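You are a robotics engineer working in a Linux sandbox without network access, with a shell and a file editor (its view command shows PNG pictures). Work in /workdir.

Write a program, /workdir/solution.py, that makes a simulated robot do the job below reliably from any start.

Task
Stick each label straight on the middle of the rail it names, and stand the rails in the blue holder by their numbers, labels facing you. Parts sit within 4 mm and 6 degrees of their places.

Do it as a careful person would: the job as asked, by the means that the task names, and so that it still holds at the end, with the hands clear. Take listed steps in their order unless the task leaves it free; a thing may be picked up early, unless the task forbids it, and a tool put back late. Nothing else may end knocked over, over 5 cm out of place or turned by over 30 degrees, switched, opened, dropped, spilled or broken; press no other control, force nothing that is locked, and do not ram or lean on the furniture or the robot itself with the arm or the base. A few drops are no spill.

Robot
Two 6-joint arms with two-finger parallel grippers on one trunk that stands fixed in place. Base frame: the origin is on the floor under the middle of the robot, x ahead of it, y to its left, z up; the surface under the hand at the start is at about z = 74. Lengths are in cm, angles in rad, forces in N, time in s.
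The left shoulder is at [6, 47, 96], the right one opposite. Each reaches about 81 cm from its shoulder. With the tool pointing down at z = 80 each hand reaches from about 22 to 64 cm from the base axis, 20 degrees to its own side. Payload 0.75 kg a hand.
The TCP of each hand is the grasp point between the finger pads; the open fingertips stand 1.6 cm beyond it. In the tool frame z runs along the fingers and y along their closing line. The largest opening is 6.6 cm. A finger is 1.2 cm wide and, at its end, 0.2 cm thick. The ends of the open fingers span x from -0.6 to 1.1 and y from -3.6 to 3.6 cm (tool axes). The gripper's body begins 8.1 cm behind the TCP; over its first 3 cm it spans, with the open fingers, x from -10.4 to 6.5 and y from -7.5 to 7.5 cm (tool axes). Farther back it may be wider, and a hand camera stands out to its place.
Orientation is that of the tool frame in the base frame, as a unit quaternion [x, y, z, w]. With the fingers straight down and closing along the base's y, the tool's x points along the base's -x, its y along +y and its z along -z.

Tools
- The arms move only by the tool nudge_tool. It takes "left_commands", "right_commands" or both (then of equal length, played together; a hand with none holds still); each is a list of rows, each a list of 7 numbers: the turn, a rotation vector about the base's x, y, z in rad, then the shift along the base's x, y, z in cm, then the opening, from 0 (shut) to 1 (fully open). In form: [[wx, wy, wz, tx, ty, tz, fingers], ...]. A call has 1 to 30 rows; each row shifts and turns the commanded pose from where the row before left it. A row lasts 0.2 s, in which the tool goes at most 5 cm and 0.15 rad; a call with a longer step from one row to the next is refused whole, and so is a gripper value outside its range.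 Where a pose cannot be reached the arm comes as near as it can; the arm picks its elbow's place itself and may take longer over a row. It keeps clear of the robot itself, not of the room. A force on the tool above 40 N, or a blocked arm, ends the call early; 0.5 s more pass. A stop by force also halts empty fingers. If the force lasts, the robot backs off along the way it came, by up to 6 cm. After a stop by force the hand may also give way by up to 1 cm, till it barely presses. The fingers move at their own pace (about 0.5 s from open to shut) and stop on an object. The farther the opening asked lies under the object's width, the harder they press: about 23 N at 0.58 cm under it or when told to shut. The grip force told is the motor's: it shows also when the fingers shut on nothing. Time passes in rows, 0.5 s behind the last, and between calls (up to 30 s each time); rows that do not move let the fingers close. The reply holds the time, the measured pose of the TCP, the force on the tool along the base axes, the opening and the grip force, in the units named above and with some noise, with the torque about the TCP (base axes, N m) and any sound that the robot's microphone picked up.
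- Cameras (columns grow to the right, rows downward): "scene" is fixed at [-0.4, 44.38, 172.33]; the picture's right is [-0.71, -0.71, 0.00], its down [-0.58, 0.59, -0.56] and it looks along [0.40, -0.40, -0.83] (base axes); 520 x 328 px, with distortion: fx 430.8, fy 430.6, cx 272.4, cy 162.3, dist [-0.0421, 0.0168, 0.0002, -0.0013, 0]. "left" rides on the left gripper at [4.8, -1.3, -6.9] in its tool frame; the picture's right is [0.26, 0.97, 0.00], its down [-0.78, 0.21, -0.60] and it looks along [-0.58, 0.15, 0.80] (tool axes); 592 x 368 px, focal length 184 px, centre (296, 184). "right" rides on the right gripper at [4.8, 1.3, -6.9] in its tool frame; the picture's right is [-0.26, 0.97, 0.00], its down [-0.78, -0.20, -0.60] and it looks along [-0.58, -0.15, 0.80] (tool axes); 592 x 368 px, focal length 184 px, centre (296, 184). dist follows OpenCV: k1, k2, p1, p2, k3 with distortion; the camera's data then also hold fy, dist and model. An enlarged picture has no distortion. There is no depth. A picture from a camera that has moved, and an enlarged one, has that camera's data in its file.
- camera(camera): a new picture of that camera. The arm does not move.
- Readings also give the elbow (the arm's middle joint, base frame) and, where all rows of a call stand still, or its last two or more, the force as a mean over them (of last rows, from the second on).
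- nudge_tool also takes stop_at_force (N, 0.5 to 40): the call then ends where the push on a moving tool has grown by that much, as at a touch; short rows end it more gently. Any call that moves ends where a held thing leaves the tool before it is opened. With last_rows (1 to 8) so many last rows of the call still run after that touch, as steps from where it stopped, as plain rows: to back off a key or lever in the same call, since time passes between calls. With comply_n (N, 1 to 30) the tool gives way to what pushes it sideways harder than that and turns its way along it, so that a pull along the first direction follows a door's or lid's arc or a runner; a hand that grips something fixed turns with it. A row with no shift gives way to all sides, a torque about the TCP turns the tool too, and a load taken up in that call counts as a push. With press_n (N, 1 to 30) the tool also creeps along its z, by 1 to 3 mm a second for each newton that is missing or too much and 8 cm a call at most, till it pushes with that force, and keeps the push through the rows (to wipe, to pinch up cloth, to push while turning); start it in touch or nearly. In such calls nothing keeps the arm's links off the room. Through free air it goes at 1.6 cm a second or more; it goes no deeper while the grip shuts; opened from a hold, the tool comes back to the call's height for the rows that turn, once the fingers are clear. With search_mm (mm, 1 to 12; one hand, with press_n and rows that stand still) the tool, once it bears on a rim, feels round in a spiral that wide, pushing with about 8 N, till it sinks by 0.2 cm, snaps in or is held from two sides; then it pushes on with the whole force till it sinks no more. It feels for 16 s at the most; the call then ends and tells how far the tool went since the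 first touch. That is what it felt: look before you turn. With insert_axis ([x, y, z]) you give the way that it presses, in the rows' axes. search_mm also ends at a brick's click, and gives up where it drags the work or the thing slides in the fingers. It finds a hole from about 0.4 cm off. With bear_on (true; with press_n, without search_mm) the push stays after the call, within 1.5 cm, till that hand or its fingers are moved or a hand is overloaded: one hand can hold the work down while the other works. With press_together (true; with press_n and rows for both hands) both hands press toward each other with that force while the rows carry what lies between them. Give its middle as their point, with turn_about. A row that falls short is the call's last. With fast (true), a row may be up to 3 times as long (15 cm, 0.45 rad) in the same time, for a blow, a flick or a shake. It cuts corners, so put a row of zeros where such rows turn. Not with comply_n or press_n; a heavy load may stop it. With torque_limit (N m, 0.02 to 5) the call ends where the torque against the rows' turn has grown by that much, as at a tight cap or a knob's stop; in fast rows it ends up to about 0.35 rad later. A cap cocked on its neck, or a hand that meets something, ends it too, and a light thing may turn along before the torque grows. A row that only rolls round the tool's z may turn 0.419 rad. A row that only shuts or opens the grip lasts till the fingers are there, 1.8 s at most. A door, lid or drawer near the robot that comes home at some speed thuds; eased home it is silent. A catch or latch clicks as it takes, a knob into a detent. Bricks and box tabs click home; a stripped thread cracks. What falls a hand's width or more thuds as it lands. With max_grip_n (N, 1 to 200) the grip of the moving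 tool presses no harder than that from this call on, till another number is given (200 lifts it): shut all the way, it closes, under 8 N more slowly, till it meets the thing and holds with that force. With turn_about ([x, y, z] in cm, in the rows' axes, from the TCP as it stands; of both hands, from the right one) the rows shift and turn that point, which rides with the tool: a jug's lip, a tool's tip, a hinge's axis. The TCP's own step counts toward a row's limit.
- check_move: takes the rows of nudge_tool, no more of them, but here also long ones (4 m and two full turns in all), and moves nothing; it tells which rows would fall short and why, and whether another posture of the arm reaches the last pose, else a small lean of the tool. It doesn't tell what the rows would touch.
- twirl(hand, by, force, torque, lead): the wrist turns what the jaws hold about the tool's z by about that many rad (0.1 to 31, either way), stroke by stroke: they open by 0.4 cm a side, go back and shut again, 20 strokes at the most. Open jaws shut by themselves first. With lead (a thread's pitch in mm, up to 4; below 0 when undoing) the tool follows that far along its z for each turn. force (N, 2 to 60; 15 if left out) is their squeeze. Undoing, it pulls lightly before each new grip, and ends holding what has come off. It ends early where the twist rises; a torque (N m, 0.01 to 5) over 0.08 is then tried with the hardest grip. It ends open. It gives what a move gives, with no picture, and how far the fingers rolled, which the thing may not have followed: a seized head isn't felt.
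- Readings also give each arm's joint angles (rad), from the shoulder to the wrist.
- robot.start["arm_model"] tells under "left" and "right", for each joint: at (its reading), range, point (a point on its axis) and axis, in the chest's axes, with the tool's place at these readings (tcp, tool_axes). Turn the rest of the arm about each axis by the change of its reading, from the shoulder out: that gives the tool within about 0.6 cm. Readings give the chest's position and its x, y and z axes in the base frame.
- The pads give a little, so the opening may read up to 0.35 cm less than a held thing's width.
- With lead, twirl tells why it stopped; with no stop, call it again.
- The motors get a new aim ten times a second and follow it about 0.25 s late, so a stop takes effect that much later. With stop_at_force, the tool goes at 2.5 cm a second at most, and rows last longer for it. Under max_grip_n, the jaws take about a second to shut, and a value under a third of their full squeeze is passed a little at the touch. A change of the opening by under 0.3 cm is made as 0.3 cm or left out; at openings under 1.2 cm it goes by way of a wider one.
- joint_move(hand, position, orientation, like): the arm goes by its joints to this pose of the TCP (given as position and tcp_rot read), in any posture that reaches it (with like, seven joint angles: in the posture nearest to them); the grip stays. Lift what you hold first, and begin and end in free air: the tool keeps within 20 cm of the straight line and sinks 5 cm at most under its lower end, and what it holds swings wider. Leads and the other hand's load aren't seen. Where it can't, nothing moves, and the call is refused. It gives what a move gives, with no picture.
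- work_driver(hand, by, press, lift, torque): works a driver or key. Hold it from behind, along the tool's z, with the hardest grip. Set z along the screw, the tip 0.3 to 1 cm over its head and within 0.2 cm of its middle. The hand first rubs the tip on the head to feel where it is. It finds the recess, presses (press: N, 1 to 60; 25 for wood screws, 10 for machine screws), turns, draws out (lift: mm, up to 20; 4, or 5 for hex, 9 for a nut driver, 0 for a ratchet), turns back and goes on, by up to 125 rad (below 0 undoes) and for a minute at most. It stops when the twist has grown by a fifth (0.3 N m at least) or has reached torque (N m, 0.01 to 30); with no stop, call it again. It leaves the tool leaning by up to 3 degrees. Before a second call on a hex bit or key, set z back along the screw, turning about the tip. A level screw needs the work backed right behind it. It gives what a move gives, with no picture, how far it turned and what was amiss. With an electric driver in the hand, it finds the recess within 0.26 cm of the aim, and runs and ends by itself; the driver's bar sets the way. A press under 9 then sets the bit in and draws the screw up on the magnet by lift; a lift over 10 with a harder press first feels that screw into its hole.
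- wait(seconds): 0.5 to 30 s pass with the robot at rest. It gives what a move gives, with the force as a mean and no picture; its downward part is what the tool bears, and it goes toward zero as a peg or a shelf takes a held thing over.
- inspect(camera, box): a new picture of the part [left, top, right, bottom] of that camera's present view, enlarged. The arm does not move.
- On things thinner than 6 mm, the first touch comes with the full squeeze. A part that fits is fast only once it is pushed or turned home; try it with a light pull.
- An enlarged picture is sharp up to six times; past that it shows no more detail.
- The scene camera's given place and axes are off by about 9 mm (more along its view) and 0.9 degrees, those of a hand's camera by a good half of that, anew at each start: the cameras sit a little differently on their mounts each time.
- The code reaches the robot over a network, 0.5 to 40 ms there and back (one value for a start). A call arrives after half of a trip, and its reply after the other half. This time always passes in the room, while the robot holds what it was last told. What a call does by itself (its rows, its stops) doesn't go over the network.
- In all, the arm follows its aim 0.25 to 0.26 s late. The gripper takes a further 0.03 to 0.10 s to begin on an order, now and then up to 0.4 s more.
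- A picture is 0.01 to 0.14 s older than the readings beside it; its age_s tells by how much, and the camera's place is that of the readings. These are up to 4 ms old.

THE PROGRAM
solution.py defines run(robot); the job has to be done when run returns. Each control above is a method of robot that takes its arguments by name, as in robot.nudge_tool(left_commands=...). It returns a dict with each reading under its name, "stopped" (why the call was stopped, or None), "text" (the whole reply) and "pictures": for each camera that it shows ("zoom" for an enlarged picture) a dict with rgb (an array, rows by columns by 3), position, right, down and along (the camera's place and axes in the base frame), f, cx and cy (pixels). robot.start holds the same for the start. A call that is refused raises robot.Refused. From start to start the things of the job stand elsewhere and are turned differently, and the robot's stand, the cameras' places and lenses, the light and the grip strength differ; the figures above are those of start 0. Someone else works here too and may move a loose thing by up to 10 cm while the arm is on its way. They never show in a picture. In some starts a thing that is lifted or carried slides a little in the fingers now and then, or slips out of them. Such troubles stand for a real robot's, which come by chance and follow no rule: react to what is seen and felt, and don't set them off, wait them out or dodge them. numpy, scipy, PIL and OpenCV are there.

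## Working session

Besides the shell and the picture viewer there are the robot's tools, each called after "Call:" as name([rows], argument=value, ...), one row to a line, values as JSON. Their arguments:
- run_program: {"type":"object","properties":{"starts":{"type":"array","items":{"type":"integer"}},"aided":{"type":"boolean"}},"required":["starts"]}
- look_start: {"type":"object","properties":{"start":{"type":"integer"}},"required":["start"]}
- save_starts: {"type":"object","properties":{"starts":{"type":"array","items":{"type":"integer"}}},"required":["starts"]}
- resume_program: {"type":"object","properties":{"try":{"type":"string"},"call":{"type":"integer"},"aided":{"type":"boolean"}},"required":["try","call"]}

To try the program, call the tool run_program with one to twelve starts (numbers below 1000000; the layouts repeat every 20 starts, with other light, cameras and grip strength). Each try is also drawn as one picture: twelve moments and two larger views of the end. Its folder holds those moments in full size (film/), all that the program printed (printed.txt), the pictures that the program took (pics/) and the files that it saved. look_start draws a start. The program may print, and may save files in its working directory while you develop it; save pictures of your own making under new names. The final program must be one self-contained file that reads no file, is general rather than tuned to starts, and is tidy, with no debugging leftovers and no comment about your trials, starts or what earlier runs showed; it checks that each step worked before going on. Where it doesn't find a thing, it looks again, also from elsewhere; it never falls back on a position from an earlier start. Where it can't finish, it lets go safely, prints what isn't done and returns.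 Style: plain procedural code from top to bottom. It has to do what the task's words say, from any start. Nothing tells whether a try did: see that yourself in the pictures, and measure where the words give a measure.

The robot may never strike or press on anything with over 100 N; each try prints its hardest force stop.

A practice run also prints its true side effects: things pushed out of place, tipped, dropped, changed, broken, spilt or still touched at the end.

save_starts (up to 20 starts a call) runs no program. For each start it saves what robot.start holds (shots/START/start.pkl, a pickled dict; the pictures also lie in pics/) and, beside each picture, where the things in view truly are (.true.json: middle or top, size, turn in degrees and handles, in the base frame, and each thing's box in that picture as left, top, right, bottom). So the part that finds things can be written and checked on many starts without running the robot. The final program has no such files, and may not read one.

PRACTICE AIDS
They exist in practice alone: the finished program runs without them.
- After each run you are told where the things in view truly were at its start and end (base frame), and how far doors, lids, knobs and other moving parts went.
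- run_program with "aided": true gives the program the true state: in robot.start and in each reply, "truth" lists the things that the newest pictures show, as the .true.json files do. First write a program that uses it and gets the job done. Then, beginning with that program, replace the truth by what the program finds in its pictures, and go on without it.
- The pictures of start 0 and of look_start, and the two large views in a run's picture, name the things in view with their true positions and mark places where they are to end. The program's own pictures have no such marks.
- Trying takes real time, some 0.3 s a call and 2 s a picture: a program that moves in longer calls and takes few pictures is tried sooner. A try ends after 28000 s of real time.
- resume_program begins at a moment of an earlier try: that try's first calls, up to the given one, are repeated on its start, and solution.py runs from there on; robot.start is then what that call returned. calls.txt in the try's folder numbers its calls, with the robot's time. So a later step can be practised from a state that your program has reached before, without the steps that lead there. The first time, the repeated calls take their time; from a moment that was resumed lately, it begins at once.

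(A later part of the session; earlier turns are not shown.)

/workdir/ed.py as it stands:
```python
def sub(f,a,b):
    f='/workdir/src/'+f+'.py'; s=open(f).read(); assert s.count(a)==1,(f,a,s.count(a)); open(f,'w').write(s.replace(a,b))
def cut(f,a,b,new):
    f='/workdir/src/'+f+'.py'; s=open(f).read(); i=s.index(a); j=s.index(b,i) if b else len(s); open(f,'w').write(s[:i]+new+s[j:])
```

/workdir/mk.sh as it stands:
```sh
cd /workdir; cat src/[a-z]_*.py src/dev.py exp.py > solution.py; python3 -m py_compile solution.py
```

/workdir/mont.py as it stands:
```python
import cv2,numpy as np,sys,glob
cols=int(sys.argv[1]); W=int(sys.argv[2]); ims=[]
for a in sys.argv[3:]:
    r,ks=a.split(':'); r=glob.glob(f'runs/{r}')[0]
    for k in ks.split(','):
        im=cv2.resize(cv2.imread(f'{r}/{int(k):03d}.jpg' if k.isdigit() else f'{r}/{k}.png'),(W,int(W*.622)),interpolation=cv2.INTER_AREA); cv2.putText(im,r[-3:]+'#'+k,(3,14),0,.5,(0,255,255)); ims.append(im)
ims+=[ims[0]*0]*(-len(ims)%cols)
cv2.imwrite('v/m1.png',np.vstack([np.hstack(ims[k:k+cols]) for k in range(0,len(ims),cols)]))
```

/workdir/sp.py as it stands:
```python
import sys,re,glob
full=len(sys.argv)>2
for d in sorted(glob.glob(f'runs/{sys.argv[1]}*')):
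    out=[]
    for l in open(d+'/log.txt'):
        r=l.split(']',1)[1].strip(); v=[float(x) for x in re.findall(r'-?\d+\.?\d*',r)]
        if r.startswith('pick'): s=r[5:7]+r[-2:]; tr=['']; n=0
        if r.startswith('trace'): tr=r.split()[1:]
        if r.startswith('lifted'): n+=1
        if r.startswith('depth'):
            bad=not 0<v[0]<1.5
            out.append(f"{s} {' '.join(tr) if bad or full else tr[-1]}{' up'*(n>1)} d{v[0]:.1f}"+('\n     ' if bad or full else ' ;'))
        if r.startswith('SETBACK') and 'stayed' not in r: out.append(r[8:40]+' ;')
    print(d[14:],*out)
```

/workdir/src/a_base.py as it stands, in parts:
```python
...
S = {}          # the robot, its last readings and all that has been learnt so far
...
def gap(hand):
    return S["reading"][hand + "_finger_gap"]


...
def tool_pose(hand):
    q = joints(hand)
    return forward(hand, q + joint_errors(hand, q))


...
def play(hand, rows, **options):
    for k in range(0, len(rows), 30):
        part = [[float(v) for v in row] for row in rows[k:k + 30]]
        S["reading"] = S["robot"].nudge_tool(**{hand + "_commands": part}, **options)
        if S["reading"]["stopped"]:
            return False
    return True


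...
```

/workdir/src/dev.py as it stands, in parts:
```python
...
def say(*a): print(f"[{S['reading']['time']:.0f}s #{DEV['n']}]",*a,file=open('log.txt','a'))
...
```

Call:
run_program(starts=[126,127,131,145,161,162,163,164,165,166,167,168], aided=true)

```text
start 126: the program ran to its end; ended at 216 s after 169 calls; force stops 0; side effects: lb label walnut is still touched; picture: runs/078_start126/film.png
truly, at the start (base frame, cm): walnut rail middle [36.2, 4.8, 74.9], turned -90.0 degrees; walnut rail label middle [29.6, -52.8, 81.6], turned -85.0 degrees; white rail middle [36.4, 28.5, 74.9], turned -61.0 degrees; white rail label middle [28.5, -40.8, 81.6], turned -85.0 degrees; oak rail middle [37.9, 14.4, 74.9], turned -82.0 degrees; oak rail label middle [30.2, -58.8, 81.6], turned -85.0 degrees; grey rail middle [29.2, -8.7, 74.9], turned -91.0 degrees; grey rail label middle [29.1, -46.8, 81.6], turned -85.0 degrees; labelling leaflet middle [64.7, -21.1, 87.3], turned -89.0 degrees; ribbon box middle [75.0, 24.0, 76.5], turned -100.0 degrees
truly, at the end (base frame, cm): walnut rail middle [36.2, 4.8, 74.9], turned -90.0 degrees; walnut rail label middle [30.8, -52.9, 88.7], turned -85.0 degrees; white rail middle [36.4, 28.5, 74.9], turned -61.0 degrees; oak rail middle [37.9, 14.4, 74.9], turned -82.0 degrees; oak rail label middle [34.6, -58.4, 81.5], turned -85.0 degrees; grey rail middle [29.2, -8.7, 74.9], turned -91.0 degrees; grey rail label middle [33.4, -46.5, 81.5], turned -85.0 degrees; part label dispenser middle [33.5, -49.4, 77.7], turned -85.0 degrees

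start 127: the program ran to its end; ended at 217 s after 173 calls; force stops 0; side effects: lb label walnut is still touched; picture: runs/078_start127/film.png
truly, at the start (base frame, cm): walnut rail middle [42.7, -1.4, 74.9], turned -82.0 degrees; walnut rail label middle [47.3, -62.8, 81.6], turned -87.0 degrees; white rail middle [39.6, 23.9, 74.9], turned 5.0 degrees; white rail label middle [46.7, -50.8, 81.6], turned -87.0 degrees; oak rail middle [43.0, 7.5, 74.9], turned -90.0 degrees; oak rail label middle [47.6, -68.8, 81.6], turned -87.0 degrees; grey rail middle [32.5, -22.0, 74.9], turned 27.0 degrees; grey rail label middle [47.0, -56.8, 81.6], turned -87.0 degrees; labelling leaflet middle [76.0, -23.7, 87.3], turned -75.0 degrees
truly, at the end (base frame, cm): walnut rail middle [42.7, -1.4, 74.9], turned -82.0 degrees; walnut rail label middle [48.3, -62.8, 87.9], turned -87.0 degrees; white rail middle [39.6, 23.9, 74.9], turned 5.0 degrees; white rail label middle [50.6, -50.8, 81.5], turned -87.0 degrees; oak rail middle [43.0, 7.5, 74.9], turned -90.0 degrees; oak rail label middle [53.4, -68.6, 81.5], turned -88.0 degrees; grey rail middle [32.5, -22.0, 74.9], turned 27.0 degrees; grey rail label middle [52.2, -56.7, 81.5], turned -86.0 degrees; part label dispenser middle [51.4, -59.6, 77.7], turned -87.0 degrees; label roll box middle [83.0, -69.0, 77.5], turned -85.0 degrees

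start 131: the program ran to its end; ended at 212 s after 169 calls; force stops 1, the hardest at 52 N; side effects: lb label walnut is still touched; picture: runs/078_start131/film.png
truly, at the start (base frame, cm): walnut rail middle [32.2, -9.0, 74.9], turned -81.0 degrees; walnut rail label middle [31.0, -59.3, 81.6], turned -56.0 degrees; white rail middle [43.7, 18.5, 74.9], turned -44.0 degrees; white rail label middle [24.3, -49.3, 81.6], turned -56.0 degrees; oak rail middle [34.2, 1.4, 74.9], turned -100.0 degrees; oak rail label middle [34.3, -64.3, 81.6], turned -56.0 degrees; grey rail middle [27.2, -31.7, 74.9], turned -27.0 degrees; grey rail label middle [27.7, -54.3, 81.6], turned -56.0 degrees; labelling leaflet middle [69.2, -27.3, 87.3], turned -87.0 degrees; part label dispenser middle [32.8, -54.5, 77.7], turned -56.0 degrees
truly, at the end (base frame, cm): walnut rail middle [32.2, -9.0, 74.9], turned -81.0 degrees; walnut rail label middle [31.7, -58.8, 88.6], turned -56.0 degrees; white rail middle [43.7, 18.5, 74.9], turned -44.0 degrees; white rail label middle [28.9, -46.2, 81.5], turned -56.0 degrees; oak rail middle [34.2, 1.4, 74.9], turned -100.0 degrees; oak rail label middle [38.9, -61.7, 81.5], turned -60.0 degrees; grey rail middle [27.2, -31.7, 74.9], turned -27.0 degrees; grey rail label middle [32.0, -51.7, 81.5], turned -56.0 degrees; part label dispenser middle [32.8, -54.5, 77.7], turned -56.0 degrees

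start 145: the program ran to its end; ended at 215 s after 165 calls; force stops 0; side effects: lb label walnut is still touched; picture: runs/078_start145/film.png
truly, at the start (base frame, cm): walnut rail middle [29.4, 9.4, 74.9], turned -88.0 degrees; walnut rail label middle [29.9, -47.3, 81.6], turned -83.0 degrees; white rail middle [42.6, 31.5, 74.9], turned -116.0 degrees; white rail label middle [28.5, -35.3, 81.6], turned -83.0 degrees; oak rail middle [23.7, 17.0, 74.9], turned -91.0 degrees; oak rail label middle [30.6, -53.2, 81.6], turned -83.0 degrees; grey rail middle [26.9, -15.7, 74.9], turned -60.0 degrees; grey rail label middle [29.2, -41.3, 81.6], turned -83.0 degrees; labelling leaflet middle [65.6, -10.5, 87.3], turned -80.0 degrees; part label dispenser middle [33.6, -43.8, 77.7], turned -83.0 degrees
truly, at the end (base frame, cm): walnut rail middle [29.4, 9.4, 74.9], turned -88.0 degrees; walnut rail label middle [30.8, -47.2, 89.1], turned -83.0 degrees; white rail middle [42.6, 31.5, 74.9], turned -116.0 degrees; oak rail middle [23.7, 17.0, 74.9], turned -91.0 degrees; oak rail label middle [34.8, -52.8, 81.5], turned -83.0 degrees; grey rail middle [26.9, -15.7, 74.9], turned -60.0 degrees; grey rail label middle [33.0, -40.6, 81.5], turned -83.0 degrees; part label dispenser middle [33.5, -43.8, 77.7], turned -83.0 degrees

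start 161: the program ran to its end; ended at 228 s after 202 calls; force stops 1, the hardest at 98 N; side effects: none; picture: runs/078_start161/film.png
truly, at the start (base frame, cm): walnut rail middle [38.5, -2.7, 74.9], turned -75.0 degrees; walnut rail label middle [25.1, -53.8, 81.6], turned -116.0 degrees; white rail middle [42.3, 23.5, 74.9], turned 79.0 degrees; white rail label middle [30.3, -43.0, 81.6], turned -116.0 degrees; oak rail middle [32.8, 8.7, 74.9], turned -95.0 degrees; oak rail label middle [22.5, -59.2, 81.6], turned -116.0 degrees; grey rail middle [26.2, -26.7, 74.9], turned -3.0 degrees; grey rail label middle [27.7, -48.4, 81.6], turned -116.0 degrees
truly, at the end (base frame, cm): walnut rail middle [38.5, -2.7, 74.9], turned -75.0 degrees; walnut rail label middle [25.0, -53.8, 81.5], turned -115.0 degrees; white rail middle [42.3, 23.5, 74.9], turned 79.0 degrees; white rail label middle [33.5, -44.8, 81.5], turned -115.0 degrees; oak rail middle [32.8, 8.7, 74.9], turned -95.0 degrees; oak rail label middle [22.5, -59.2, 81.5], turned -115.0 degrees; grey rail middle [26.2, -26.7, 74.9], turned -3.0 degrees; grey rail label middle [32.0, -50.2, 81.5], turned -116.0 degrees; part label dispenser middle [30.0, -52.8, 77.7], turned -115.0 degrees

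start 162: the program ran to its end; ended at 216 s after 166 calls; force stops 0; side effects: lb label walnut is still touched; picture: runs/078_start162/film.png
truly, at the start (base frame, cm): walnut rail middle [41.0, -0.6, 74.9], turned 93.0 degrees; walnut rail label middle [46.7, -60.6, 81.6], turned -82.0 degrees; white rail middle [43.7, 20.8, 74.9], turned -125.0 degrees; white rail label middle [45.0, -48.8, 81.6], turned -82.0 degrees; oak rail middle [36.8, 8.1, 74.9], turned -89.0 degrees; oak rail label middle [47.5, -66.6, 81.6], turned -82.0 degrees; grey rail middle [29.0, -24.1, 74.9], turned -93.0 degrees; grey rail label middle [45.8, -54.7, 81.6], turned -82.0 degrees
truly, at the end (base frame, cm): walnut rail middle [41.0, -0.6, 74.9], turned 93.0 degrees; walnut rail label middle [48.1, -60.6, 88.2], turned -81.0 degrees; white rail middle [43.7, 20.8, 74.9], turned -125.0 degrees; white rail label middle [50.0, -48.2, 81.5], turned -79.0 degrees; oak rail middle [36.8, 8.1, 74.9], turned -89.0 degrees; oak rail label middle [53.1, -65.9, 81.5], turned -81.0 degrees; grey rail middle [29.0, -24.1, 74.9], turned -93.0 degrees; grey rail label middle [46.8, -54.5, 81.5], turned -83.0 degrees; part label dispenser middle [50.6, -57.2, 77.7], turned -81.0 degrees; label roll box middle [78.0, -69.0, 77.5], turned -85.0 degrees; labelling leaflet middle [71.9, -30.6, 87.3], turned -88.0 degrees

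start 163: the program ran to its end; ended at 216 s after 163 calls; force stops 0; side effects: lb label walnut is still touched; picture: runs/078_start163/film.png
truly, at the start (base frame, cm): walnut rail middle [43.4, -1.5, 74.9], turned -97.0 degrees; walnut rail label middle [35.6, -46.2, 81.6], turned -67.0 degrees; white rail middle [51.2, 17.5, 74.9], turned -88.0 degrees; white rail label middle [31.0, -35.1, 81.6], turned -67.0 degrees; oak rail middle [38.2, 8.6, 74.9], turned -89.0 degrees; oak rail label middle [37.9, -51.8, 81.6], turned -67.0 degrees; grey rail middle [36.5, -17.1, 74.9], turned 59.0 degrees; grey rail label middle [33.3, -40.7, 81.6], turned -67.0 degrees; part label dispenser middle [38.3, -41.9, 77.7], turned -67.0 degrees
truly, at the end (base frame, cm): walnut rail middle [43.4, -1.5, 74.9], turned -97.0 degrees; walnut rail label middle [36.9, -45.7, 88.8], turned -67.0 degrees; white rail middle [51.2, 17.5, 74.9], turned -88.0 degrees; white rail label middle [36.8, -32.8, 81.5], turned -67.0 degrees; oak rail middle [38.2, 8.6, 74.9], turned -89.0 degrees; oak rail label middle [42.0, -50.1, 81.5], turned -67.0 degrees; grey rail label middle [38.0, -38.8, 81.5], turned -69.0 degrees; part label dispenser middle [38.7, -41.8, 77.7], turned -67.0 degrees; labelling leaflet middle [71.6, -32.8, 87.3], turned -82.0 degrees

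start 164: the program ran to its end; ended at 209 s after 161 calls; force stops 0; side effects: lb label walnut is still touched; picture: runs/078_start164/film.png
truly, at the start (base frame, cm): walnut rail middle [30.3, 8.8, 74.9], turned -97.0 degrees; walnut rail label middle [30.9, -50.4, 81.6], turned -96.0 degrees; white rail middle [34.3, 30.3, 74.9], turned -111.0 degrees; white rail label middle [32.2, -38.5, 81.6], turned -96.0 degrees; oak rail middle [31.5, 18.7, 74.9], turned -83.0 degrees; oak rail label middle [30.2, -56.4, 81.6], turned -96.0 degrees; grey rail middle [25.9, -14.2, 74.9], turned -102.0 degrees; grey rail label middle [31.5, -44.4, 81.6], turned -96.0 degrees; labelling leaflet middle [66.7, -17.1, 87.3], turned -91.0 degrees
truly, at the end (base frame, cm): walnut rail middle [30.3, 8.8, 74.9], turned -97.0 degrees; walnut rail label middle [31.5, -50.3, 88.7], turned -96.0 degrees; white rail middle [34.3, 30.3, 74.9], turned -111.0 degrees; white rail label middle [37.9, -39.0, 81.5], turned -96.0 degrees; oak rail middle [31.5, 18.7, 74.9], turned -83.0 degrees; oak rail label middle [35.3, -57.0, 81.5], turned -97.0 degrees; grey rail middle [25.9, -14.2, 74.9], turned -102.0 degrees; grey rail label middle [36.8, -45.0, 81.5], turned -97.0 degrees; part label dispenser middle [35.4, -47.9, 77.7], turned -96.0 degrees

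start 165: the program ran to its end; ended at 210 s after 162 calls; force stops 0; side effects: lb label walnut is still touched; picture: runs/078_start165/film.png
truly, at the start (base frame, cm): walnut rail middle [29.4, 9.4, 74.9], turned -88.0 degrees; walnut rail label middle [29.9, -47.3, 81.6], turned -83.0 degrees; white rail middle [42.6, 31.5, 74.9], turned -116.0 degrees; white rail label middle [28.5, -35.3, 81.6], turned -83.0 degrees; oak rail middle [23.7, 17.0, 74.9], turned -91.0 degrees; oak rail label middle [30.6, -53.2, 81.6], turned -83.0 degrees; grey rail middle [26.9, -15.7, 74.9], turned -60.0 degrees; grey rail label middle [29.2, -41.3, 81.6], turned -83.0 degrees; labelling leaflet middle [65.6, -10.5, 87.3], turned -80.0 degrees; part label dispenser middle [33.6, -43.8, 77.7], turned -83.0 degrees
truly, at the end (base frame, cm): walnut rail middle [29.4, 9.4, 74.9], turned -88.0 degrees; walnut rail label middle [30.3, -47.2, 88.5], turned -85.0 degrees; white rail middle [42.6, 31.5, 74.9], turned -116.0 degrees; white rail label middle [33.8, -35.1, 81.5], turned -85.0 degrees; oak rail middle [23.7, 17.0, 74.9], turned -91.0 degrees; oak rail label middle [34.5, -52.8, 81.5], turned -84.0 degrees; grey rail middle [26.9, -15.7, 74.9], turned -60.0 degrees; grey rail label middle [34.6, -40.9, 81.5], turned -85.0 degrees; part label dispenser middle [33.4, -43.9, 77.7], turned -85.0 degrees

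start 166: the program ran to its end; ended at 209 s after 166 calls; force stops 0; side effects: lb label walnut is still touched; picture: runs/078_start166/film.png
truly, at the start (base frame, cm): walnut rail middle [36.2, 4.9, 74.9], turned -90.0 degrees; walnut rail label middle [29.7, -52.8, 81.6], turned -85.0 degrees; white rail middle [36.4, 28.5, 74.9], turned -61.0 degrees; white rail label middle [28.6, -40.8, 81.6], turned -85.0 degrees; oak rail middle [37.9, 14.4, 74.9], turned -82.0 degrees; oak rail label middle [30.2, -58.8, 81.6], turned -85.0 degrees; grey rail middle [29.2, -8.7, 74.9], turned -91.0 degrees; grey rail label middle [29.1, -46.8, 81.6], turned -85.0 degrees; labelling leaflet middle [64.7, -21.0, 87.3], turned -89.0 degrees
truly, at the end (base frame, cm): walnut rail middle [36.2, 4.9, 74.9], turned -90.0 degrees; walnut rail label middle [30.5, -53.0, 88.7], turned -85.0 degrees; white rail middle [36.4, 28.5, 74.9], turned -61.0 degrees; white rail label middle [32.3, -40.3, 81.5], turned -85.0 degrees; oak rail middle [37.9, 14.4, 74.9], turned -82.0 degrees; oak rail label middle [35.3, -58.2, 81.5], turned -84.0 degrees; grey rail middle [29.2, -8.7, 74.9], turned -91.0 degrees; grey rail label middle [33.8, -46.5, 81.5], turned -85.0 degrees; part label dispenser middle [33.4, -49.5, 77.7], turned -85.0 degrees

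start 167: the program ran to its end; ended at 219 s after 170 calls; force stops 0; side effects: lb label walnut is still touched; picture: runs/078_start167/film.png
truly, at the start (base frame, cm): walnut rail middle [42.7, -1.4, 74.9], turned -82.0 degrees; walnut rail label middle [47.3, -62.8, 81.6], turned -87.0 degrees; white rail middle [39.6, 23.9, 74.9], turned 5.0 degrees; white rail label middle [46.7, -50.8, 81.6], turned -87.0 degrees; oak rail middle [43.0, 7.5, 74.9], turned -90.0 degrees; oak rail label middle [47.6, -68.8, 81.6], turned -87.0 degrees; grey rail middle [32.5, -22.0, 74.9], turned 27.0 degrees; grey rail label middle [47.0, -56.8, 81.6], turned -87.0 degrees
truly, at the end (base frame, cm): walnut rail middle [42.7, -1.4, 74.9], turned -82.0 degrees; walnut rail label middle [48.4, -62.9, 89.0], turned -87.0 degrees; white rail middle [39.6, 23.9, 74.9], turned 5.0 degrees; white rail label middle [51.4, -50.6, 81.5], turned -87.0 degrees; oak rail middle [43.0, 7.5, 74.9], turned -90.0 degrees; oak rail label middle [53.1, -68.7, 81.5], turned -88.0 degrees; grey rail middle [32.5, -22.0, 74.9], turned 27.0 degrees; grey rail label middle [51.0, -56.8, 81.5], turned -88.0 degrees; part label dispenser middle [51.3, -59.6, 77.7], turned -87.0 degrees; label roll box middle [83.0, -69.0, 77.5], turned -85.0 degrees

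start 168: the program ran to its end; ended at 213 s after 165 calls; force stops 0; side effects: lb label walnut is still touched; picture: runs/078_start168/film.png
truly, at the start (base frame, cm): walnut rail middle [42.6, 8.3, 74.9], turned -90.0 degrees; walnut rail label middle [37.1, -51.6, 81.6], turned -83.0 degrees; white rail middle [45.6, 32.9, 74.9], turned 18.0 degrees; white rail label middle [35.7, -39.7, 81.6], turned -83.0 degrees; oak rail middle [39.8, 15.8, 74.9], turned -88.0 degrees; oak rail label middle [37.8, -57.6, 81.6], turned -83.0 degrees; grey rail middle [29.9, -17.4, 74.9], turned 168.0 degrees; grey rail label middle [36.4, -45.7, 81.6], turned -83.0 degrees; labelling leaflet middle [73.3, -12.9, 87.3], turned -92.0 degrees; part label dispenser middle [40.9, -48.2, 77.7], turned -83.0 degrees
truly, at the end (base frame, cm): walnut rail middle [42.6, 8.3, 74.9], turned -90.0 degrees; walnut rail label middle [37.9, -51.8, 88.7], turned -83.0 degrees; white rail middle [45.6, 32.9, 74.9], turned 18.0 degrees; white rail label middle [39.5, -39.4, 81.5], turned -83.0 degrees; oak rail middle [39.8, 15.8, 74.9], turned -88.0 degrees; oak rail label middle [43.5, -56.6, 81.5], turned -83.0 degrees; grey rail middle [29.9, -17.4, 74.9], turned 168.0 degrees; grey rail label middle [41.5, -45.3, 81.5], turned -84.0 degrees; part label dispenser middle [40.9, -48.2, 77.7], turned -83.0 degrees; label roll box middle [78.0, -59.0, 77.5], turned -85.0 degrees
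```

```bash
cd /workdir; python3 sp.py 078
```

```text
126 gr75 176,94|8,19,0 d0.8 ; oa65 161,118|7,19,3 d0.7 ; wh70 174,113|8,19,1 d0.7 ; wa65 175,111|8,19,4 d0.8 ;
127 gr65 179,86|6,18,1 d0.7 ; oa65 161,81|6,18,1 d0.8 ; wh70 174,91|6,19,1 d0.9 ; wa65 178,120|9,18,0 d0.3 ;
131 gr65 175,106|8,19,4 d0.7 ; oa65 164,93|6,19,1 d0.8 ; wh80 206,83|11,19,1 d0.9 ; wa65 156,111|7,19,2 d0.6 ;
145 gr70 173,98|8,19,2 d0.7 ; oa65 165,96|6,18,1 d0.8 ; wh70 179,99|6,24,15 d1.2 ; wa70 190,112|8,24,13 d1.0 ;
161 gr80 211,78|11,21,5 d1.2 ; the right arm is held back ; the right arm is held back ; the right arm is held back ; wh75 182,114|12,17,0 d0.4 ; the right arm is held back ; the right arm is held back ; the right arm is held back ;
162 gr65 188,133|11,19,2 d0.2 ; oa65 177,115|9,18,1 d0.3 ; wh70 171,91|6,19,2 d0.8 ; wa65 170,117|9,19,0 d0.2 ;
163 gr70 169,86|8,19,1 d0.9 ; oa65 175,121|10,20,4 d0.6 ; wh70 179,116|10,20,3 d0.7 ; wa65 176,112|7,23,12 d1.1 ;
164 gr75 -12,-79|0,0,0 46,39|2,10,0 207,91|9,26,21 d1.6
      oa70 185,112|9,21,5 d0.7 ; wh70 172,100|8,19,2 d0.7 ; wa75 209,97|11,20,4 d0.8 ;
165 gr75 193,82|9,20,2 d0.9 ; oa65 202,137|6,27,25 d1.3 ; wh70 170,115|8,19,2 d0.5 ; wa70 192,115|9,20,3 d0.7 ;
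166 gr70 174,106|8,19,3 d0.7 ; oa65 205,118|11,20,7 d0.7 ; wh70 179,113|9,20,3 d0.6 ; wa70 175,107|7,19,2 d0.7 ;
167 gr65 162,101|6,19,1 d0.6 ; oa65 158,76|6,19,1 d0.7 ; wh70 174,91|7,19,2 d0.8 ; wa65 164,84|7,19,0 d0.7 ;
168 gr75 206,90|10,22,8 d1.2 ; oa65 181,115|9,20,5 d0.4 ; wh75 179,93|8,19,1 d0.7 ; wa70 190,110|9,20,4 d0.6 ;
```

```bash
cd /workdir && cut -c1-200 runs/078_start161/log.txt | grep -v match | head -40; grep -n "force" runs/078_start161/calls.txt runs/078_start131/calls.txt | head; grep -E "short|dab" runs/078_start131/log.txt | cut -c1-200; ls runs/078_start161/film
```

```text
[110s #23] [[0.7, 1.2, 0.1, 1.1], [0.2, 2.5, 1.3, 1.4], [1.9, 2.7, 3.3, 0.4], [2.6, 0.4, 2.4, 2.0]] [[-0.3, -0.8, -0.6, 0.0], [0.3, 0.2, -0.3, -1.7], [-2.5, -1.3, -0.7, -0.2], [-0.7, -1.0, -1.4, -0.4]
[110s #23] short {75: 0}
[114s #23] short {75: 0.5, 80: 0}
[116s #23] pick grey 80
[116s #24] check dispenser [ 0.03  0.   -0.  ] True
[117s #25] check dispenser [-0.03  0.04  0.  ] True
[121s #25] trace -20,-57|0,0,0 21,31|0,7,0 211,78|11,21,5
[123s #26] depth 1.23 [ 0.18 -0.03]
[135s #26] dab [ 30.88 -50.33  84.26] [6.3, -1.3, 5.8] gap 6.38 0.1  
[136s #26] short {75: 2.7, 80: 1.4}
[140s #26] short {75: 3.3, 80: 1.7}
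[142s #26] pick oak 80
[142s #27] check dispenser [ 0.    0.03 -0.  ] True
[145s #27] SETBACK the right arm is held back
[147s #27] short {75: 2.9, 80: 2.0}
[150s #27] short {75: 3.0, 80: 1.4}
[152s #27] pick oak 80
[152s #28] check dispenser [ 0.   -0.01 -0.  ] True
[154s #28] SETBACK the right arm is held back
[157s #28] short {75: 2.7, 80: 1.8}
[159s #28] short {75: 3.0, 80: 1.2}
[161s #28] pick oak 80
[161s #29] check dispenser [ 0.01 -0.02  0.  ] True
[164s #29] SETBACK the right arm is held back
[166s #29] short {75: 0}
[174s #29] short {75: 0}
[176s #29] pick white 75
[176s #30] check dispenser [-0.06 -0.06  0.  ] True
[178s #31] check dispenser [-0.04  0.04 -0.  ] True
[182s #31] trace -7,-77|0,0,0 36,49|1,9,0 182,114|12,17,0
[184s #32] depth 0.43 [-0.05 -0.11]
[196s #32] dab [ 33.47 -44.99  84.26] [6.4, -2.2, 6.7] gap 6.36 0.1  
[197s #32] short {80: 1.5}
[202s #32] short {80: 2.4}
[204s #32] pick walnut 80
[204s #33] check dispenser [ 0.11 -0.12  0.01] True
[207s #33] SETBACK the right arm is held back
[209s #33] short {80: 2.0}
[212s #33] short {80: 2.4}
[214s #33] pick walnut 80
[108s #23] short {65: 0}
[112s #23] short {65: 0}
[136s #26] dab [ 30.5  -52.39  84.34] [3.2, 1.9, 6.0] gap 6.35 0.1  
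[137s #26] short {65: 0}
[143s #26] short {65: 0}
[166s #29] dab [ 37.08 -62.36  84.43] [5.5, -0.2, 8.0] gap 6.38 0.0  
[167s #29] short {75: 2.7, 80: 1.5}
[173s #29] short {75: 2.6, 80: 0.8}
[192s #32] dab [ 27.41 -47.4   84.39] [0.9, 0.2, -0.8] gap 5.86 0.0 stopped in row 1 (right hand): the force on the tool passed its limit at 52 N (the readings are from after the stop); the commanded 
[193s #32] short {65: 0}
[200s #32] short {65: 0}
00_0s.png
01_21s.png
02_31s.png
03_50s.png
04_61s.png
05_101s.png
06_114s.png
07_135s.png
08_150s.png
09_182s.png
10_202s.png
11_228s.png
```

View /workdir/runs/078_start161/film.png

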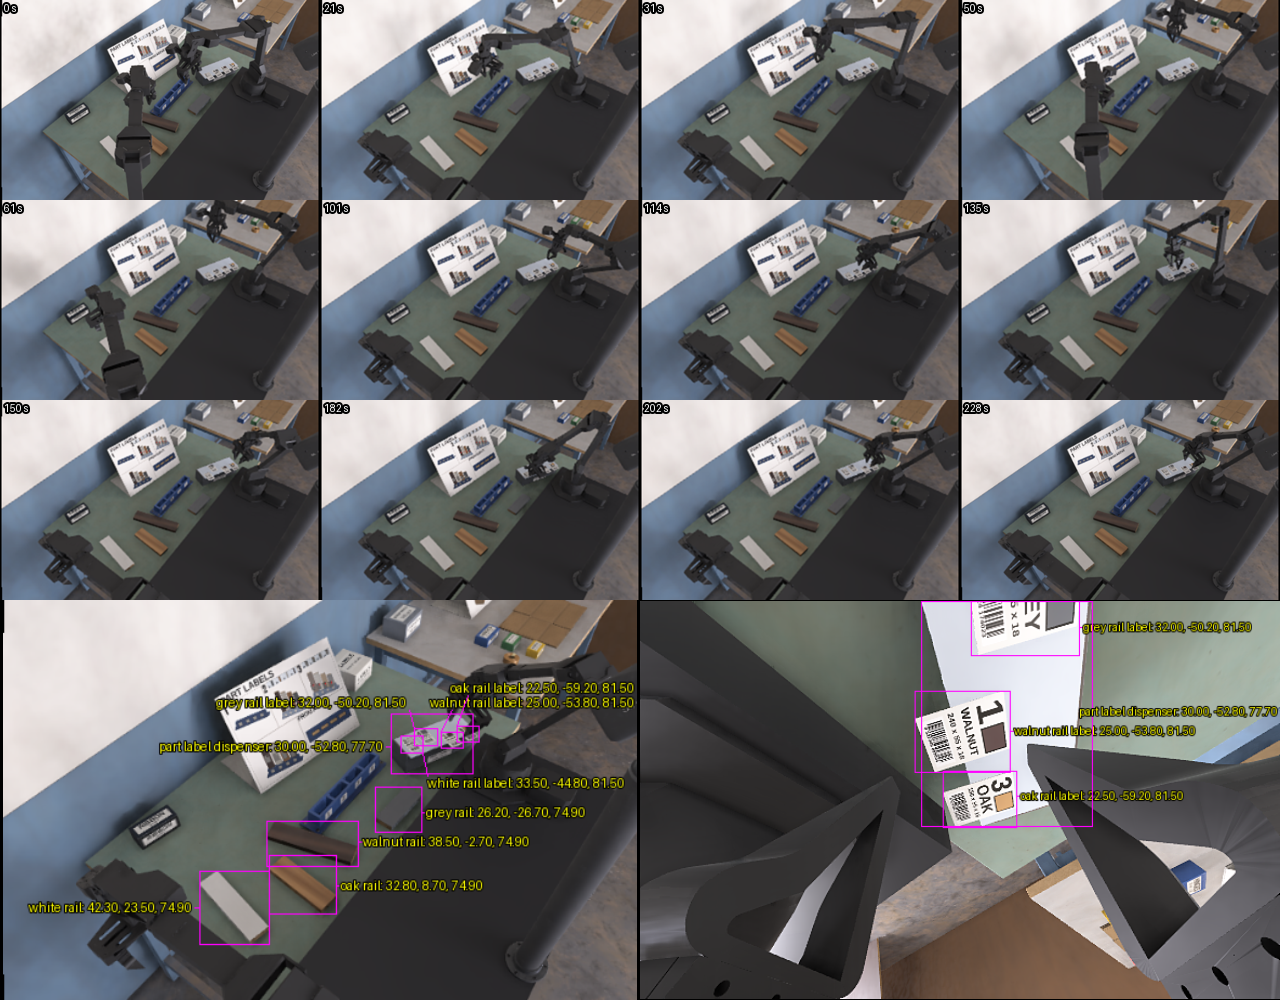

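```bash
cd /workdir && ls runs/078_start161 | grep -v jpg; sed -n '88,110p' runs/078_start161/calls.txt | awk '{printf "%s %s %s; ", $1,$2,substr($4,1,5)}'; grep -v -E "^[0-9]+ [0-9.]+ s [a-z_]+$" runs/078_start161/calls.txt | head; cut -c1-200 runs/078_start161/log.txt | grep -v match | tail -8; ls runs/078_start161/pics | wc -l; ls runs/078_start161/pics | tail -5; python3 mont.py 3 480 078*161:21,22,23,24,27,33
```

```text
calls.txt
film
film.png
log.txt
notes.txt
pics
printed.txt
solution.py
state.pkl
views.pkl
88 135.9 nudge; 89 135.9 check; 90 135.9 check; 91 136.9 nudge; 92 140.2 nudge; 93 140.2 check; 94 140.2 check; 95 140.9 nudge; 96 142.3 nudge; 97 142.3 camer; 98 143.3 nudge; 99 144.0 nudge; 100 144.7 nudge; 101 145.6 nudge; 102 146.3 nudge; 103 147.3 nudge; 104 147.3 check; 105 147.3 check; 106 148.2 nudge; 107 149.6 nudge; 108 149.6 check; 109 149.6 check; 110 150.3 nudge; [214s #33] pick walnut 80
[214s #34] check dispenser [-0.02  0.    0.  ] True
[216s #34] SETBACK the right arm is held back
[219s #34] short {80: 1.8}
[221s #34] short {80: 2.3}
[223s #34] pick walnut 80
[223s #35] check dispenser [ 0.02  0.01 -0.  ] True
[225s #35] SETBACK the right arm is held back
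76
195_right.png
209_right.json
209_right.png
222_right.json
222_right.png
```

View /workdir/v/m1.png

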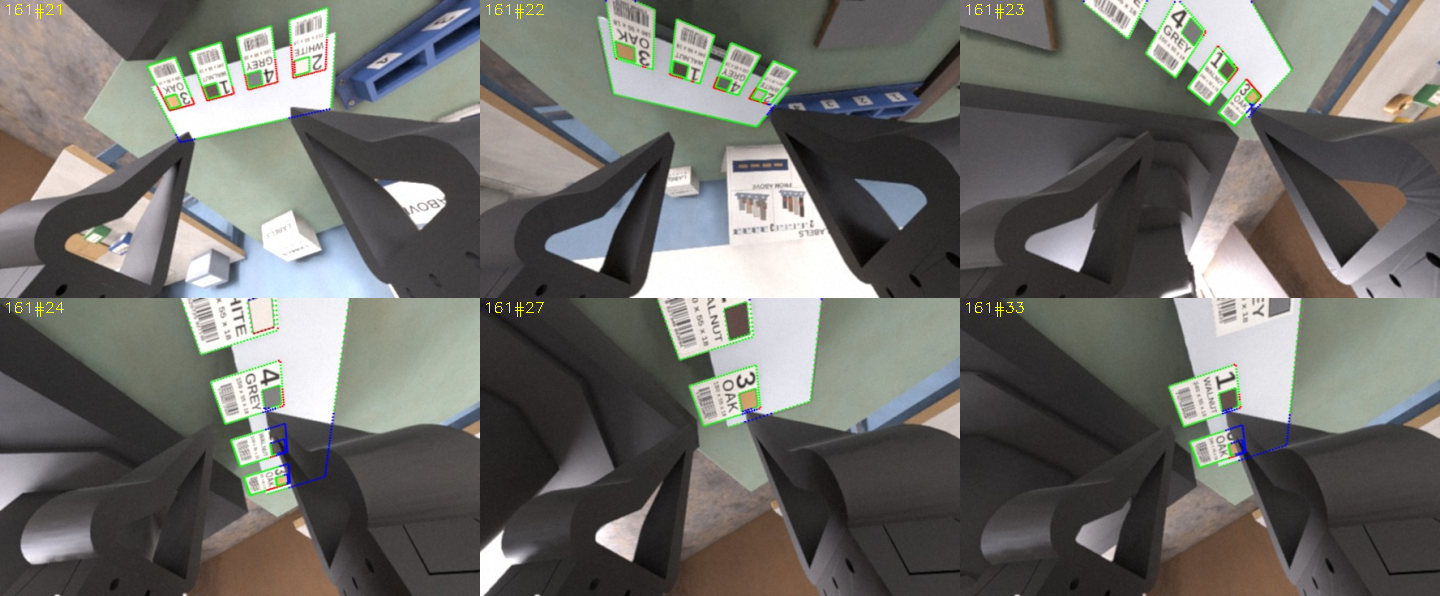

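```bash
cd /workdir && cat > e2.py <<'EOF'
from ed import *
sub('a_base','''        if S["reading"]["stopped"]:
''','''        if S["reading"]["stopped"]:
            stop_note(hand)  # DEV
''')
EOF
python3 e2.py; cat >> src/dev.py <<'EOF'
def stop_note(hand):
    import traceback
    say('STOP',S['reading']['stopped'][11:85].replace('the force on the tool passed its limit at ',''),tool_pose(hand)[:3,3].round(1),gap(hand),'<'.join(f.name for f in traceback.extract_stack()[-3:-9:-1]))
EOF
bash mk.sh
```

```text
(no output)
```

Call:
run_program(starts=[161], aided=true)

```text
start 161: the program ran to its end; ended at 227 s after 202 calls; force stops 0; side effects: none; picture: runs/079_start161/film.png
truly, at the start (base frame, cm): walnut rail middle [38.5, -2.7, 74.9], turned -75.0 degrees; walnut rail label middle [25.1, -53.8, 81.6], turned -116.0 degrees; white rail middle [42.3, 23.5, 74.9], turned 79.0 degrees; white rail label middle [30.3, -43.0, 81.6], turned -116.0 degrees; oak rail middle [32.8, 8.7, 74.9], turned -95.0 degrees; oak rail label middle [22.5, -59.2, 81.6], turned -116.0 degrees; grey rail middle [26.2, -26.7, 74.9], turned -3.0 degrees; grey rail label middle [27.7, -48.4, 81.6], turned -116.0 degrees
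truly, at the end (base frame, cm): walnut rail middle [38.5, -2.7, 74.9], turned -75.0 degrees; walnut rail label middle [25.2, -53.8, 81.5], turned -116.0 degrees; white rail middle [42.3, 23.5, 74.9], turned 79.0 degrees; white rail label middle [34.1, -44.7, 81.5], turned -114.0 degrees; oak rail middle [32.8, 8.7, 74.9], turned -95.0 degrees; oak rail label middle [22.5, -59.2, 81.5], turned -116.0 degrees; grey rail middle [26.2, -26.7, 74.9], turned -3.0 degrees; grey rail label middle [33.0, -50.9, 81.5], turned -116.0 degrees; part label dispenser middle [30.2, -52.9, 77.7], turned -116.0 degrees
```

```bash
cd /workdir && grep STOP runs/079*/log.txt
```

```text
(no output)
```

```bash
cd /workdir && python3 - <<'EOF'
import numpy as np
A,B=[[l.split() for l in open(f'runs/{r}_start161/calls.txt')] for r in('078','079')]
a,b=[np.diff([0]+[float(l[1]) for l in X]) for X in(A,B)]
for k in range(202):
    if abs(a[k]-b[k])>.35 or A[k][3]!=B[k][3]: print(k+1,A[k][1],A[k][3][:5],round(a[k],1),B[k][3][:5],round(b[k],1),end=' ; ')
EOF
```

```text
37 51.8 nudge 1.4 nudge 0.9 ; 54 95.4 nudge 27.2 nudge 25.0 ; 65 113.5 check 0.0 nudge 0.7 ; 67 114.8 nudge 1.3 check 0.0 ; 69 116.3 camer 0.0 nudge 1.6 ; 70 117.3 nudge 1.0 camer 0.0 ; 71 117.3 camer 0.0 nudge 1.2 ; 72 118.4 nudge 1.1 camer 0.0 ; 74 120.2 nudge 1.1 nudge 0.7 ; 76 122.7 nudge 1.5 nudge 0.9 ; 77 122.7 camer 0.0 nudge 1.6 ; 78 123.7 wait 1.0 camer 0.0 ; 79 125.7 nudge 2.0 wait 1.0 ; 80 126.4 nudge 0.7 nudge 1.9 ; 85 130.8 nudge 1.4 nudge 0.9 ; 86 131.5 nudge 0.7 nudge 1.3 ; 87 135.0 nudge 3.5 nudge 0.8 ; 88 135.9 nudge 0.9 nudge 3.5 ; 89 135.9 check 0.0 nudge 0.9 ; 91 136.9 nudge 1.0 check 0.0 ; 92 140.2 nudge 3.3 nudge 1.0 ; 93 140.2 check 0.0 nudge 3.3 ; 94 140.2 check 0.0 nudge 0.7 ; 95 140.9 nudge 0.7 check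 0.0 ; 96 142.3 nudge 1.4 check 0.0 ; 97 142.3 camer 0.0 nudge 0.7 ; 98 143.3 nudge 1.0 nudge 1.4 ; 99 144.0 nudge 0.7 camer 0.0 ; 104 147.3 check 0.0 nudge 0.9 ; 105 147.3 check 0.0 nudge 0.9 ; 106 148.2 nudge 0.9 check 0.0 ; 107 149.6 nudge 1.4 check 0.1 ; 108 149.6 check 0.0 nudge 0.9 ; 109 149.6 check 0.0 nudge 1.3 ; 110 150.3 nudge 0.7 check 0.0 ; 111 151.6 nudge 1.3 check 0.0 ; 112 151.6 camer 0.0 nudge 0.8 ; 114 153.4 nudge 0.7 camer 0.0 ; 119 156.7 check 0.1 nudge 0.8 ; 120 156.7 check 0.0 nudge 0.9 ; 121 157.8 nudge 1.1 check 0.0 ; 122 159.1 nudge 1.3 check 0.0 ; 123 159.1 check 0.0 nudge 1.3 ; 124 159.2 check 0.1 nudge 1.4 ; 125 159.9 nudge 0.7 check 0.0 ; 126 161.2 nudge 1.3 check 0.0 ; 127 161.2 camer 0.0 nudge 0.7 ; 129 162.9 nudge 0.7 camer 0.0 ; 134 166.4 check 0.0 nudge 1.0 ; 136 172.9 nudge 5.6 check 0.0 ; 138 173.6 check 0.0 nudge 5.5 ; 140 175.7 nudge 1.4 check 0.1 ; 141 175.7 camer 0.0 nudge 0.7 ; 143 177.5 nudge 0.7 camer 0.0 ; 144 178.2 nudge 0.7 nudge 1.2 ; 
```

```bash
cd /workdir && awk '{d=$2-p; p=$2; if (NR>=160) printf "%s:%s%.1f ", $1,substr($4,1,2),d}' runs/078_start161/calls.txt; echo; python3 - <<'EOF'
import json,glob
for f in sorted(glob.glob('/workdir/runs/078_start161/pics/*.json'))[-14:]: print(f.split('/')[-1][:3],end=' ')
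EOF
python3 mont.py 3 480 078*161:film/08_150s,film/10_202s,film/11_228s
```

```text
160:nu0.7 161:nu3.6 162:nu0.9 163:ch0.0 164:nu0.9 165:nu3.7 166:nu0.7 167:ch0.1 168:nu0.7 169:nu1.3 170:ca0.0 171:nu1.0 172:nu0.7 173:nu0.8 174:nu0.7 175:nu0.7 176:nu0.9 177:ch0.0 178:nu1.0 179:nu1.3 180:ch0.0 181:nu0.7 182:nu1.3 183:ca0.0 184:nu1.1 185:nu0.7 186:nu0.7 187:nu0.7 188:nu0.9 189:nu0.9 190:ch0.1 191:nu0.9 192:nu1.3 193:ch0.0 194:nu0.8 195:nu1.3 196:ca0.0 197:nu1.0 198:nu0.7 199:nu0.7 200:nu0.9 201:nu0.8 202:nu0.9 
071 075 084 086 093 116 132 148 163 167 174 195 209 222 
```

View /workdir/v/m1.png

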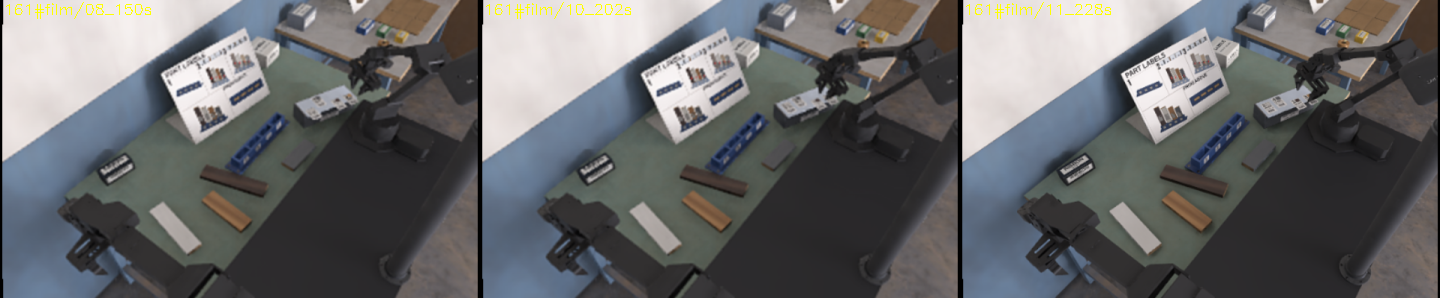

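```bash
cd /workdir && cat > exp.py <<'EOF'
def run(robot): print(robot.start.get('stopped'))
EOF
bash mk.sh; awk '{d=$2-p; p=$2; if ((NR>=96 && NR<160)) printf "%s:%s%.1f ", $1,substr($4,1,1),d}' runs/078_start161/calls.txt
```

```text
96:n1.4 97:c0.0 98:n1.0 99:n0.7 100:n0.7 101:n0.9 102:n0.7 103:n1.0 104:c0.0 105:c0.0 106:n0.9 107:n1.4 108:c0.0 109:c0.0 110:n0.7 111:n1.3 112:c0.0 113:n1.1 114:n0.7 115:n0.7 116:n0.7 117:n0.9 118:n0.9 119:c0.1 120:c0.0 121:n1.1 122:n1.3 123:c0.0 124:c0.1 125:n0.7 126:n1.3 127:c0.0 128:n1.0 129:n0.7 130:n0.8 131:n0.9 132:n0.9 133:n0.9 134:c0.0 135:n0.9 136:n5.6 137:n0.7 138:c0.0 139:n0.7 140:n1.4 141:c0.0 142:n1.1 143:n0.7 144:n0.7 145:c0.0 146:n1.3 147:n0.7 148:n1.3 149:n0.8 150:n1.5 151:c0.0 152:w1.0 153:n1.8 154:n0.7 155:n0.7 156:n0.8 157:n0.9 158:n0.9 159:n1.3 
```

Call:
resume_program(try="078_start161", call=97)

```text
start 161: the program ran to its end; ended at 142 s after 0 calls; force stops 0; side effects: none; picture: runs/080_start161/film.png
truly, at the start (base frame, cm): walnut rail middle [38.5, -2.7, 74.9], turned -75.0 degrees; walnut rail label middle [25.1, -53.8, 81.6], turned -116.0 degrees; white rail middle [42.3, 23.5, 74.9], turned 79.0 degrees; white rail label middle [30.3, -43.0, 81.6], turned -116.0 degrees; oak rail middle [32.8, 8.7, 74.9], turned -95.0 degrees; oak rail label middle [22.5, -59.2, 81.6], turned -116.0 degrees; grey rail middle [26.2, -26.7, 74.9], turned -3.0 degrees; grey rail label middle [27.7, -48.4, 81.6], turned -116.0 degrees
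truly, at the end (base frame, cm): walnut rail middle [38.5, -2.7, 74.9], turned -75.0 degrees; walnut rail label middle [25.1, -53.8, 81.5], turned -116.0 degrees; white rail middle [42.3, 23.5, 74.9], turned 79.0 degrees; white rail label middle [30.3, -43.0, 81.5], turned -116.0 degrees; oak rail middle [32.8, 8.7, 74.9], turned -95.0 degrees; oak rail label middle [22.5, -59.2, 81.5], turned -116.0 degrees; grey rail middle [26.2, -26.7, 74.9], turned -3.0 degrees; grey rail label middle [32.1, -50.3, 81.5], turned -117.0 degrees; part label dispenser middle [30.1, -52.9, 77.7], turned -116.0 degrees
None
```

Call:
resume_program(try="078_start161", call=149)

```text
start 161: the program ran to its end; ended at 182 s after 0 calls; force stops 1, the hardest at 98 N; side effects: lb label white is still touched; picture: runs/081_start161/film.png
truly, at the start (base frame, cm): walnut rail middle [38.5, -2.7, 74.9], turned -75.0 degrees; walnut rail label middle [25.1, -53.8, 81.6], turned -116.0 degrees; white rail middle [42.3, 23.5, 74.9], turned 79.0 degrees; white rail label middle [30.3, -43.0, 81.6], turned -116.0 degrees; oak rail middle [32.8, 8.7, 74.9], turned -95.0 degrees; oak rail label middle [22.5, -59.2, 81.6], turned -116.0 degrees; grey rail middle [26.2, -26.7, 74.9], turned -3.0 degrees; grey rail label middle [27.7, -48.4, 81.6], turned -116.0 degrees
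truly, at the end (base frame, cm): walnut rail middle [38.5, -2.7, 74.9], turned -75.0 degrees; walnut rail label middle [25.2, -53.8, 81.5], turned -116.0 degrees; white rail middle [42.3, 23.5, 74.9], turned 79.0 degrees; white rail label middle [31.5, -43.3, 82.4], turned -115.0 degrees; oak rail middle [32.8, 8.7, 74.9], turned -95.0 degrees; oak rail label middle [22.5, -59.2, 81.5], turned -116.0 degrees; grey rail middle [26.2, -26.7, 74.9], turned -3.0 degrees; grey rail label middle [32.2, -50.4, 81.5], turned -117.0 degrees; part label dispenser middle [30.2, -52.9, 77.7], turned -116.0 degrees; labelling leaflet middle [67.6, -30.3, 87.3], turned -98.0 degrees
stopped in row 1 (right hand): the force on the tool passed its limit at 98 N (the readings are from after the stop); the commanded pose is now the measured one
```

```bash
cd /workdir && grep -h "dab.*gap [56]" runs/0[4-7]*/log.txt | wc -l; grep "passed its limit" runs/0[3-7]*/log.txt | sed 's/the force on the tool passed its limit//; s/(the readings.*//; s/runs\///; s/\/log.txt//' | cut -c1-170
```

```text
120
041_start69:[230s #47]   reading stopped in row 1 (right hand):  at 40 N 
041_start69:[938s #190]   reading stopped in row 1 (right hand):  at 40 N 
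044_start76:[722s #117]   reading stopped in row 4 (left hand):  at 54 N 
052_start81:[1142s #156]   reading stopped in row 2 (right hand):  at 58 N 
052_start81:[1165s #159]   reading stopped in row 1 (right hand):  at 65 N 
052_start81:[1171s #160]   reading stopped in row 2 (right hand):  at 43 N 
052_start81:[1178s #161]   reading stopped in row 2 (right hand):  at 52 N 
052_start81:[1184s #162]   reading stopped in row 2 (right hand):  at 50 N 
065_start121:[1149s #201]   reading stopped in row 3 (right hand):  at 60 N 
065_start121:[1156s #202]   reading stopped in row 3 (right hand):  at 55 N 
069_start126:[969s #167]   reading stopped in row 15 (right hand):  at 53 N 
069_start129:[533s #101]   reading stopped in row 15 (right hand):  at 54 N 
070_start140:[218s #29] dab [ 30.3  -11.72  76.72] [0.5, 2.0, 7.0] gap 6.3 0.0 stopped in row 1 (right hand):  at 44 N 
074_start126:[904s #145]   reading stopped in row 13 (right hand):  at 40 N 
078_start131:[192s #32] dab [ 27.41 -47.4   84.39] [0.9, 0.2, -0.8] gap 5.86 0.0 stopped in row 1 (right hand):  at 52 N 
```

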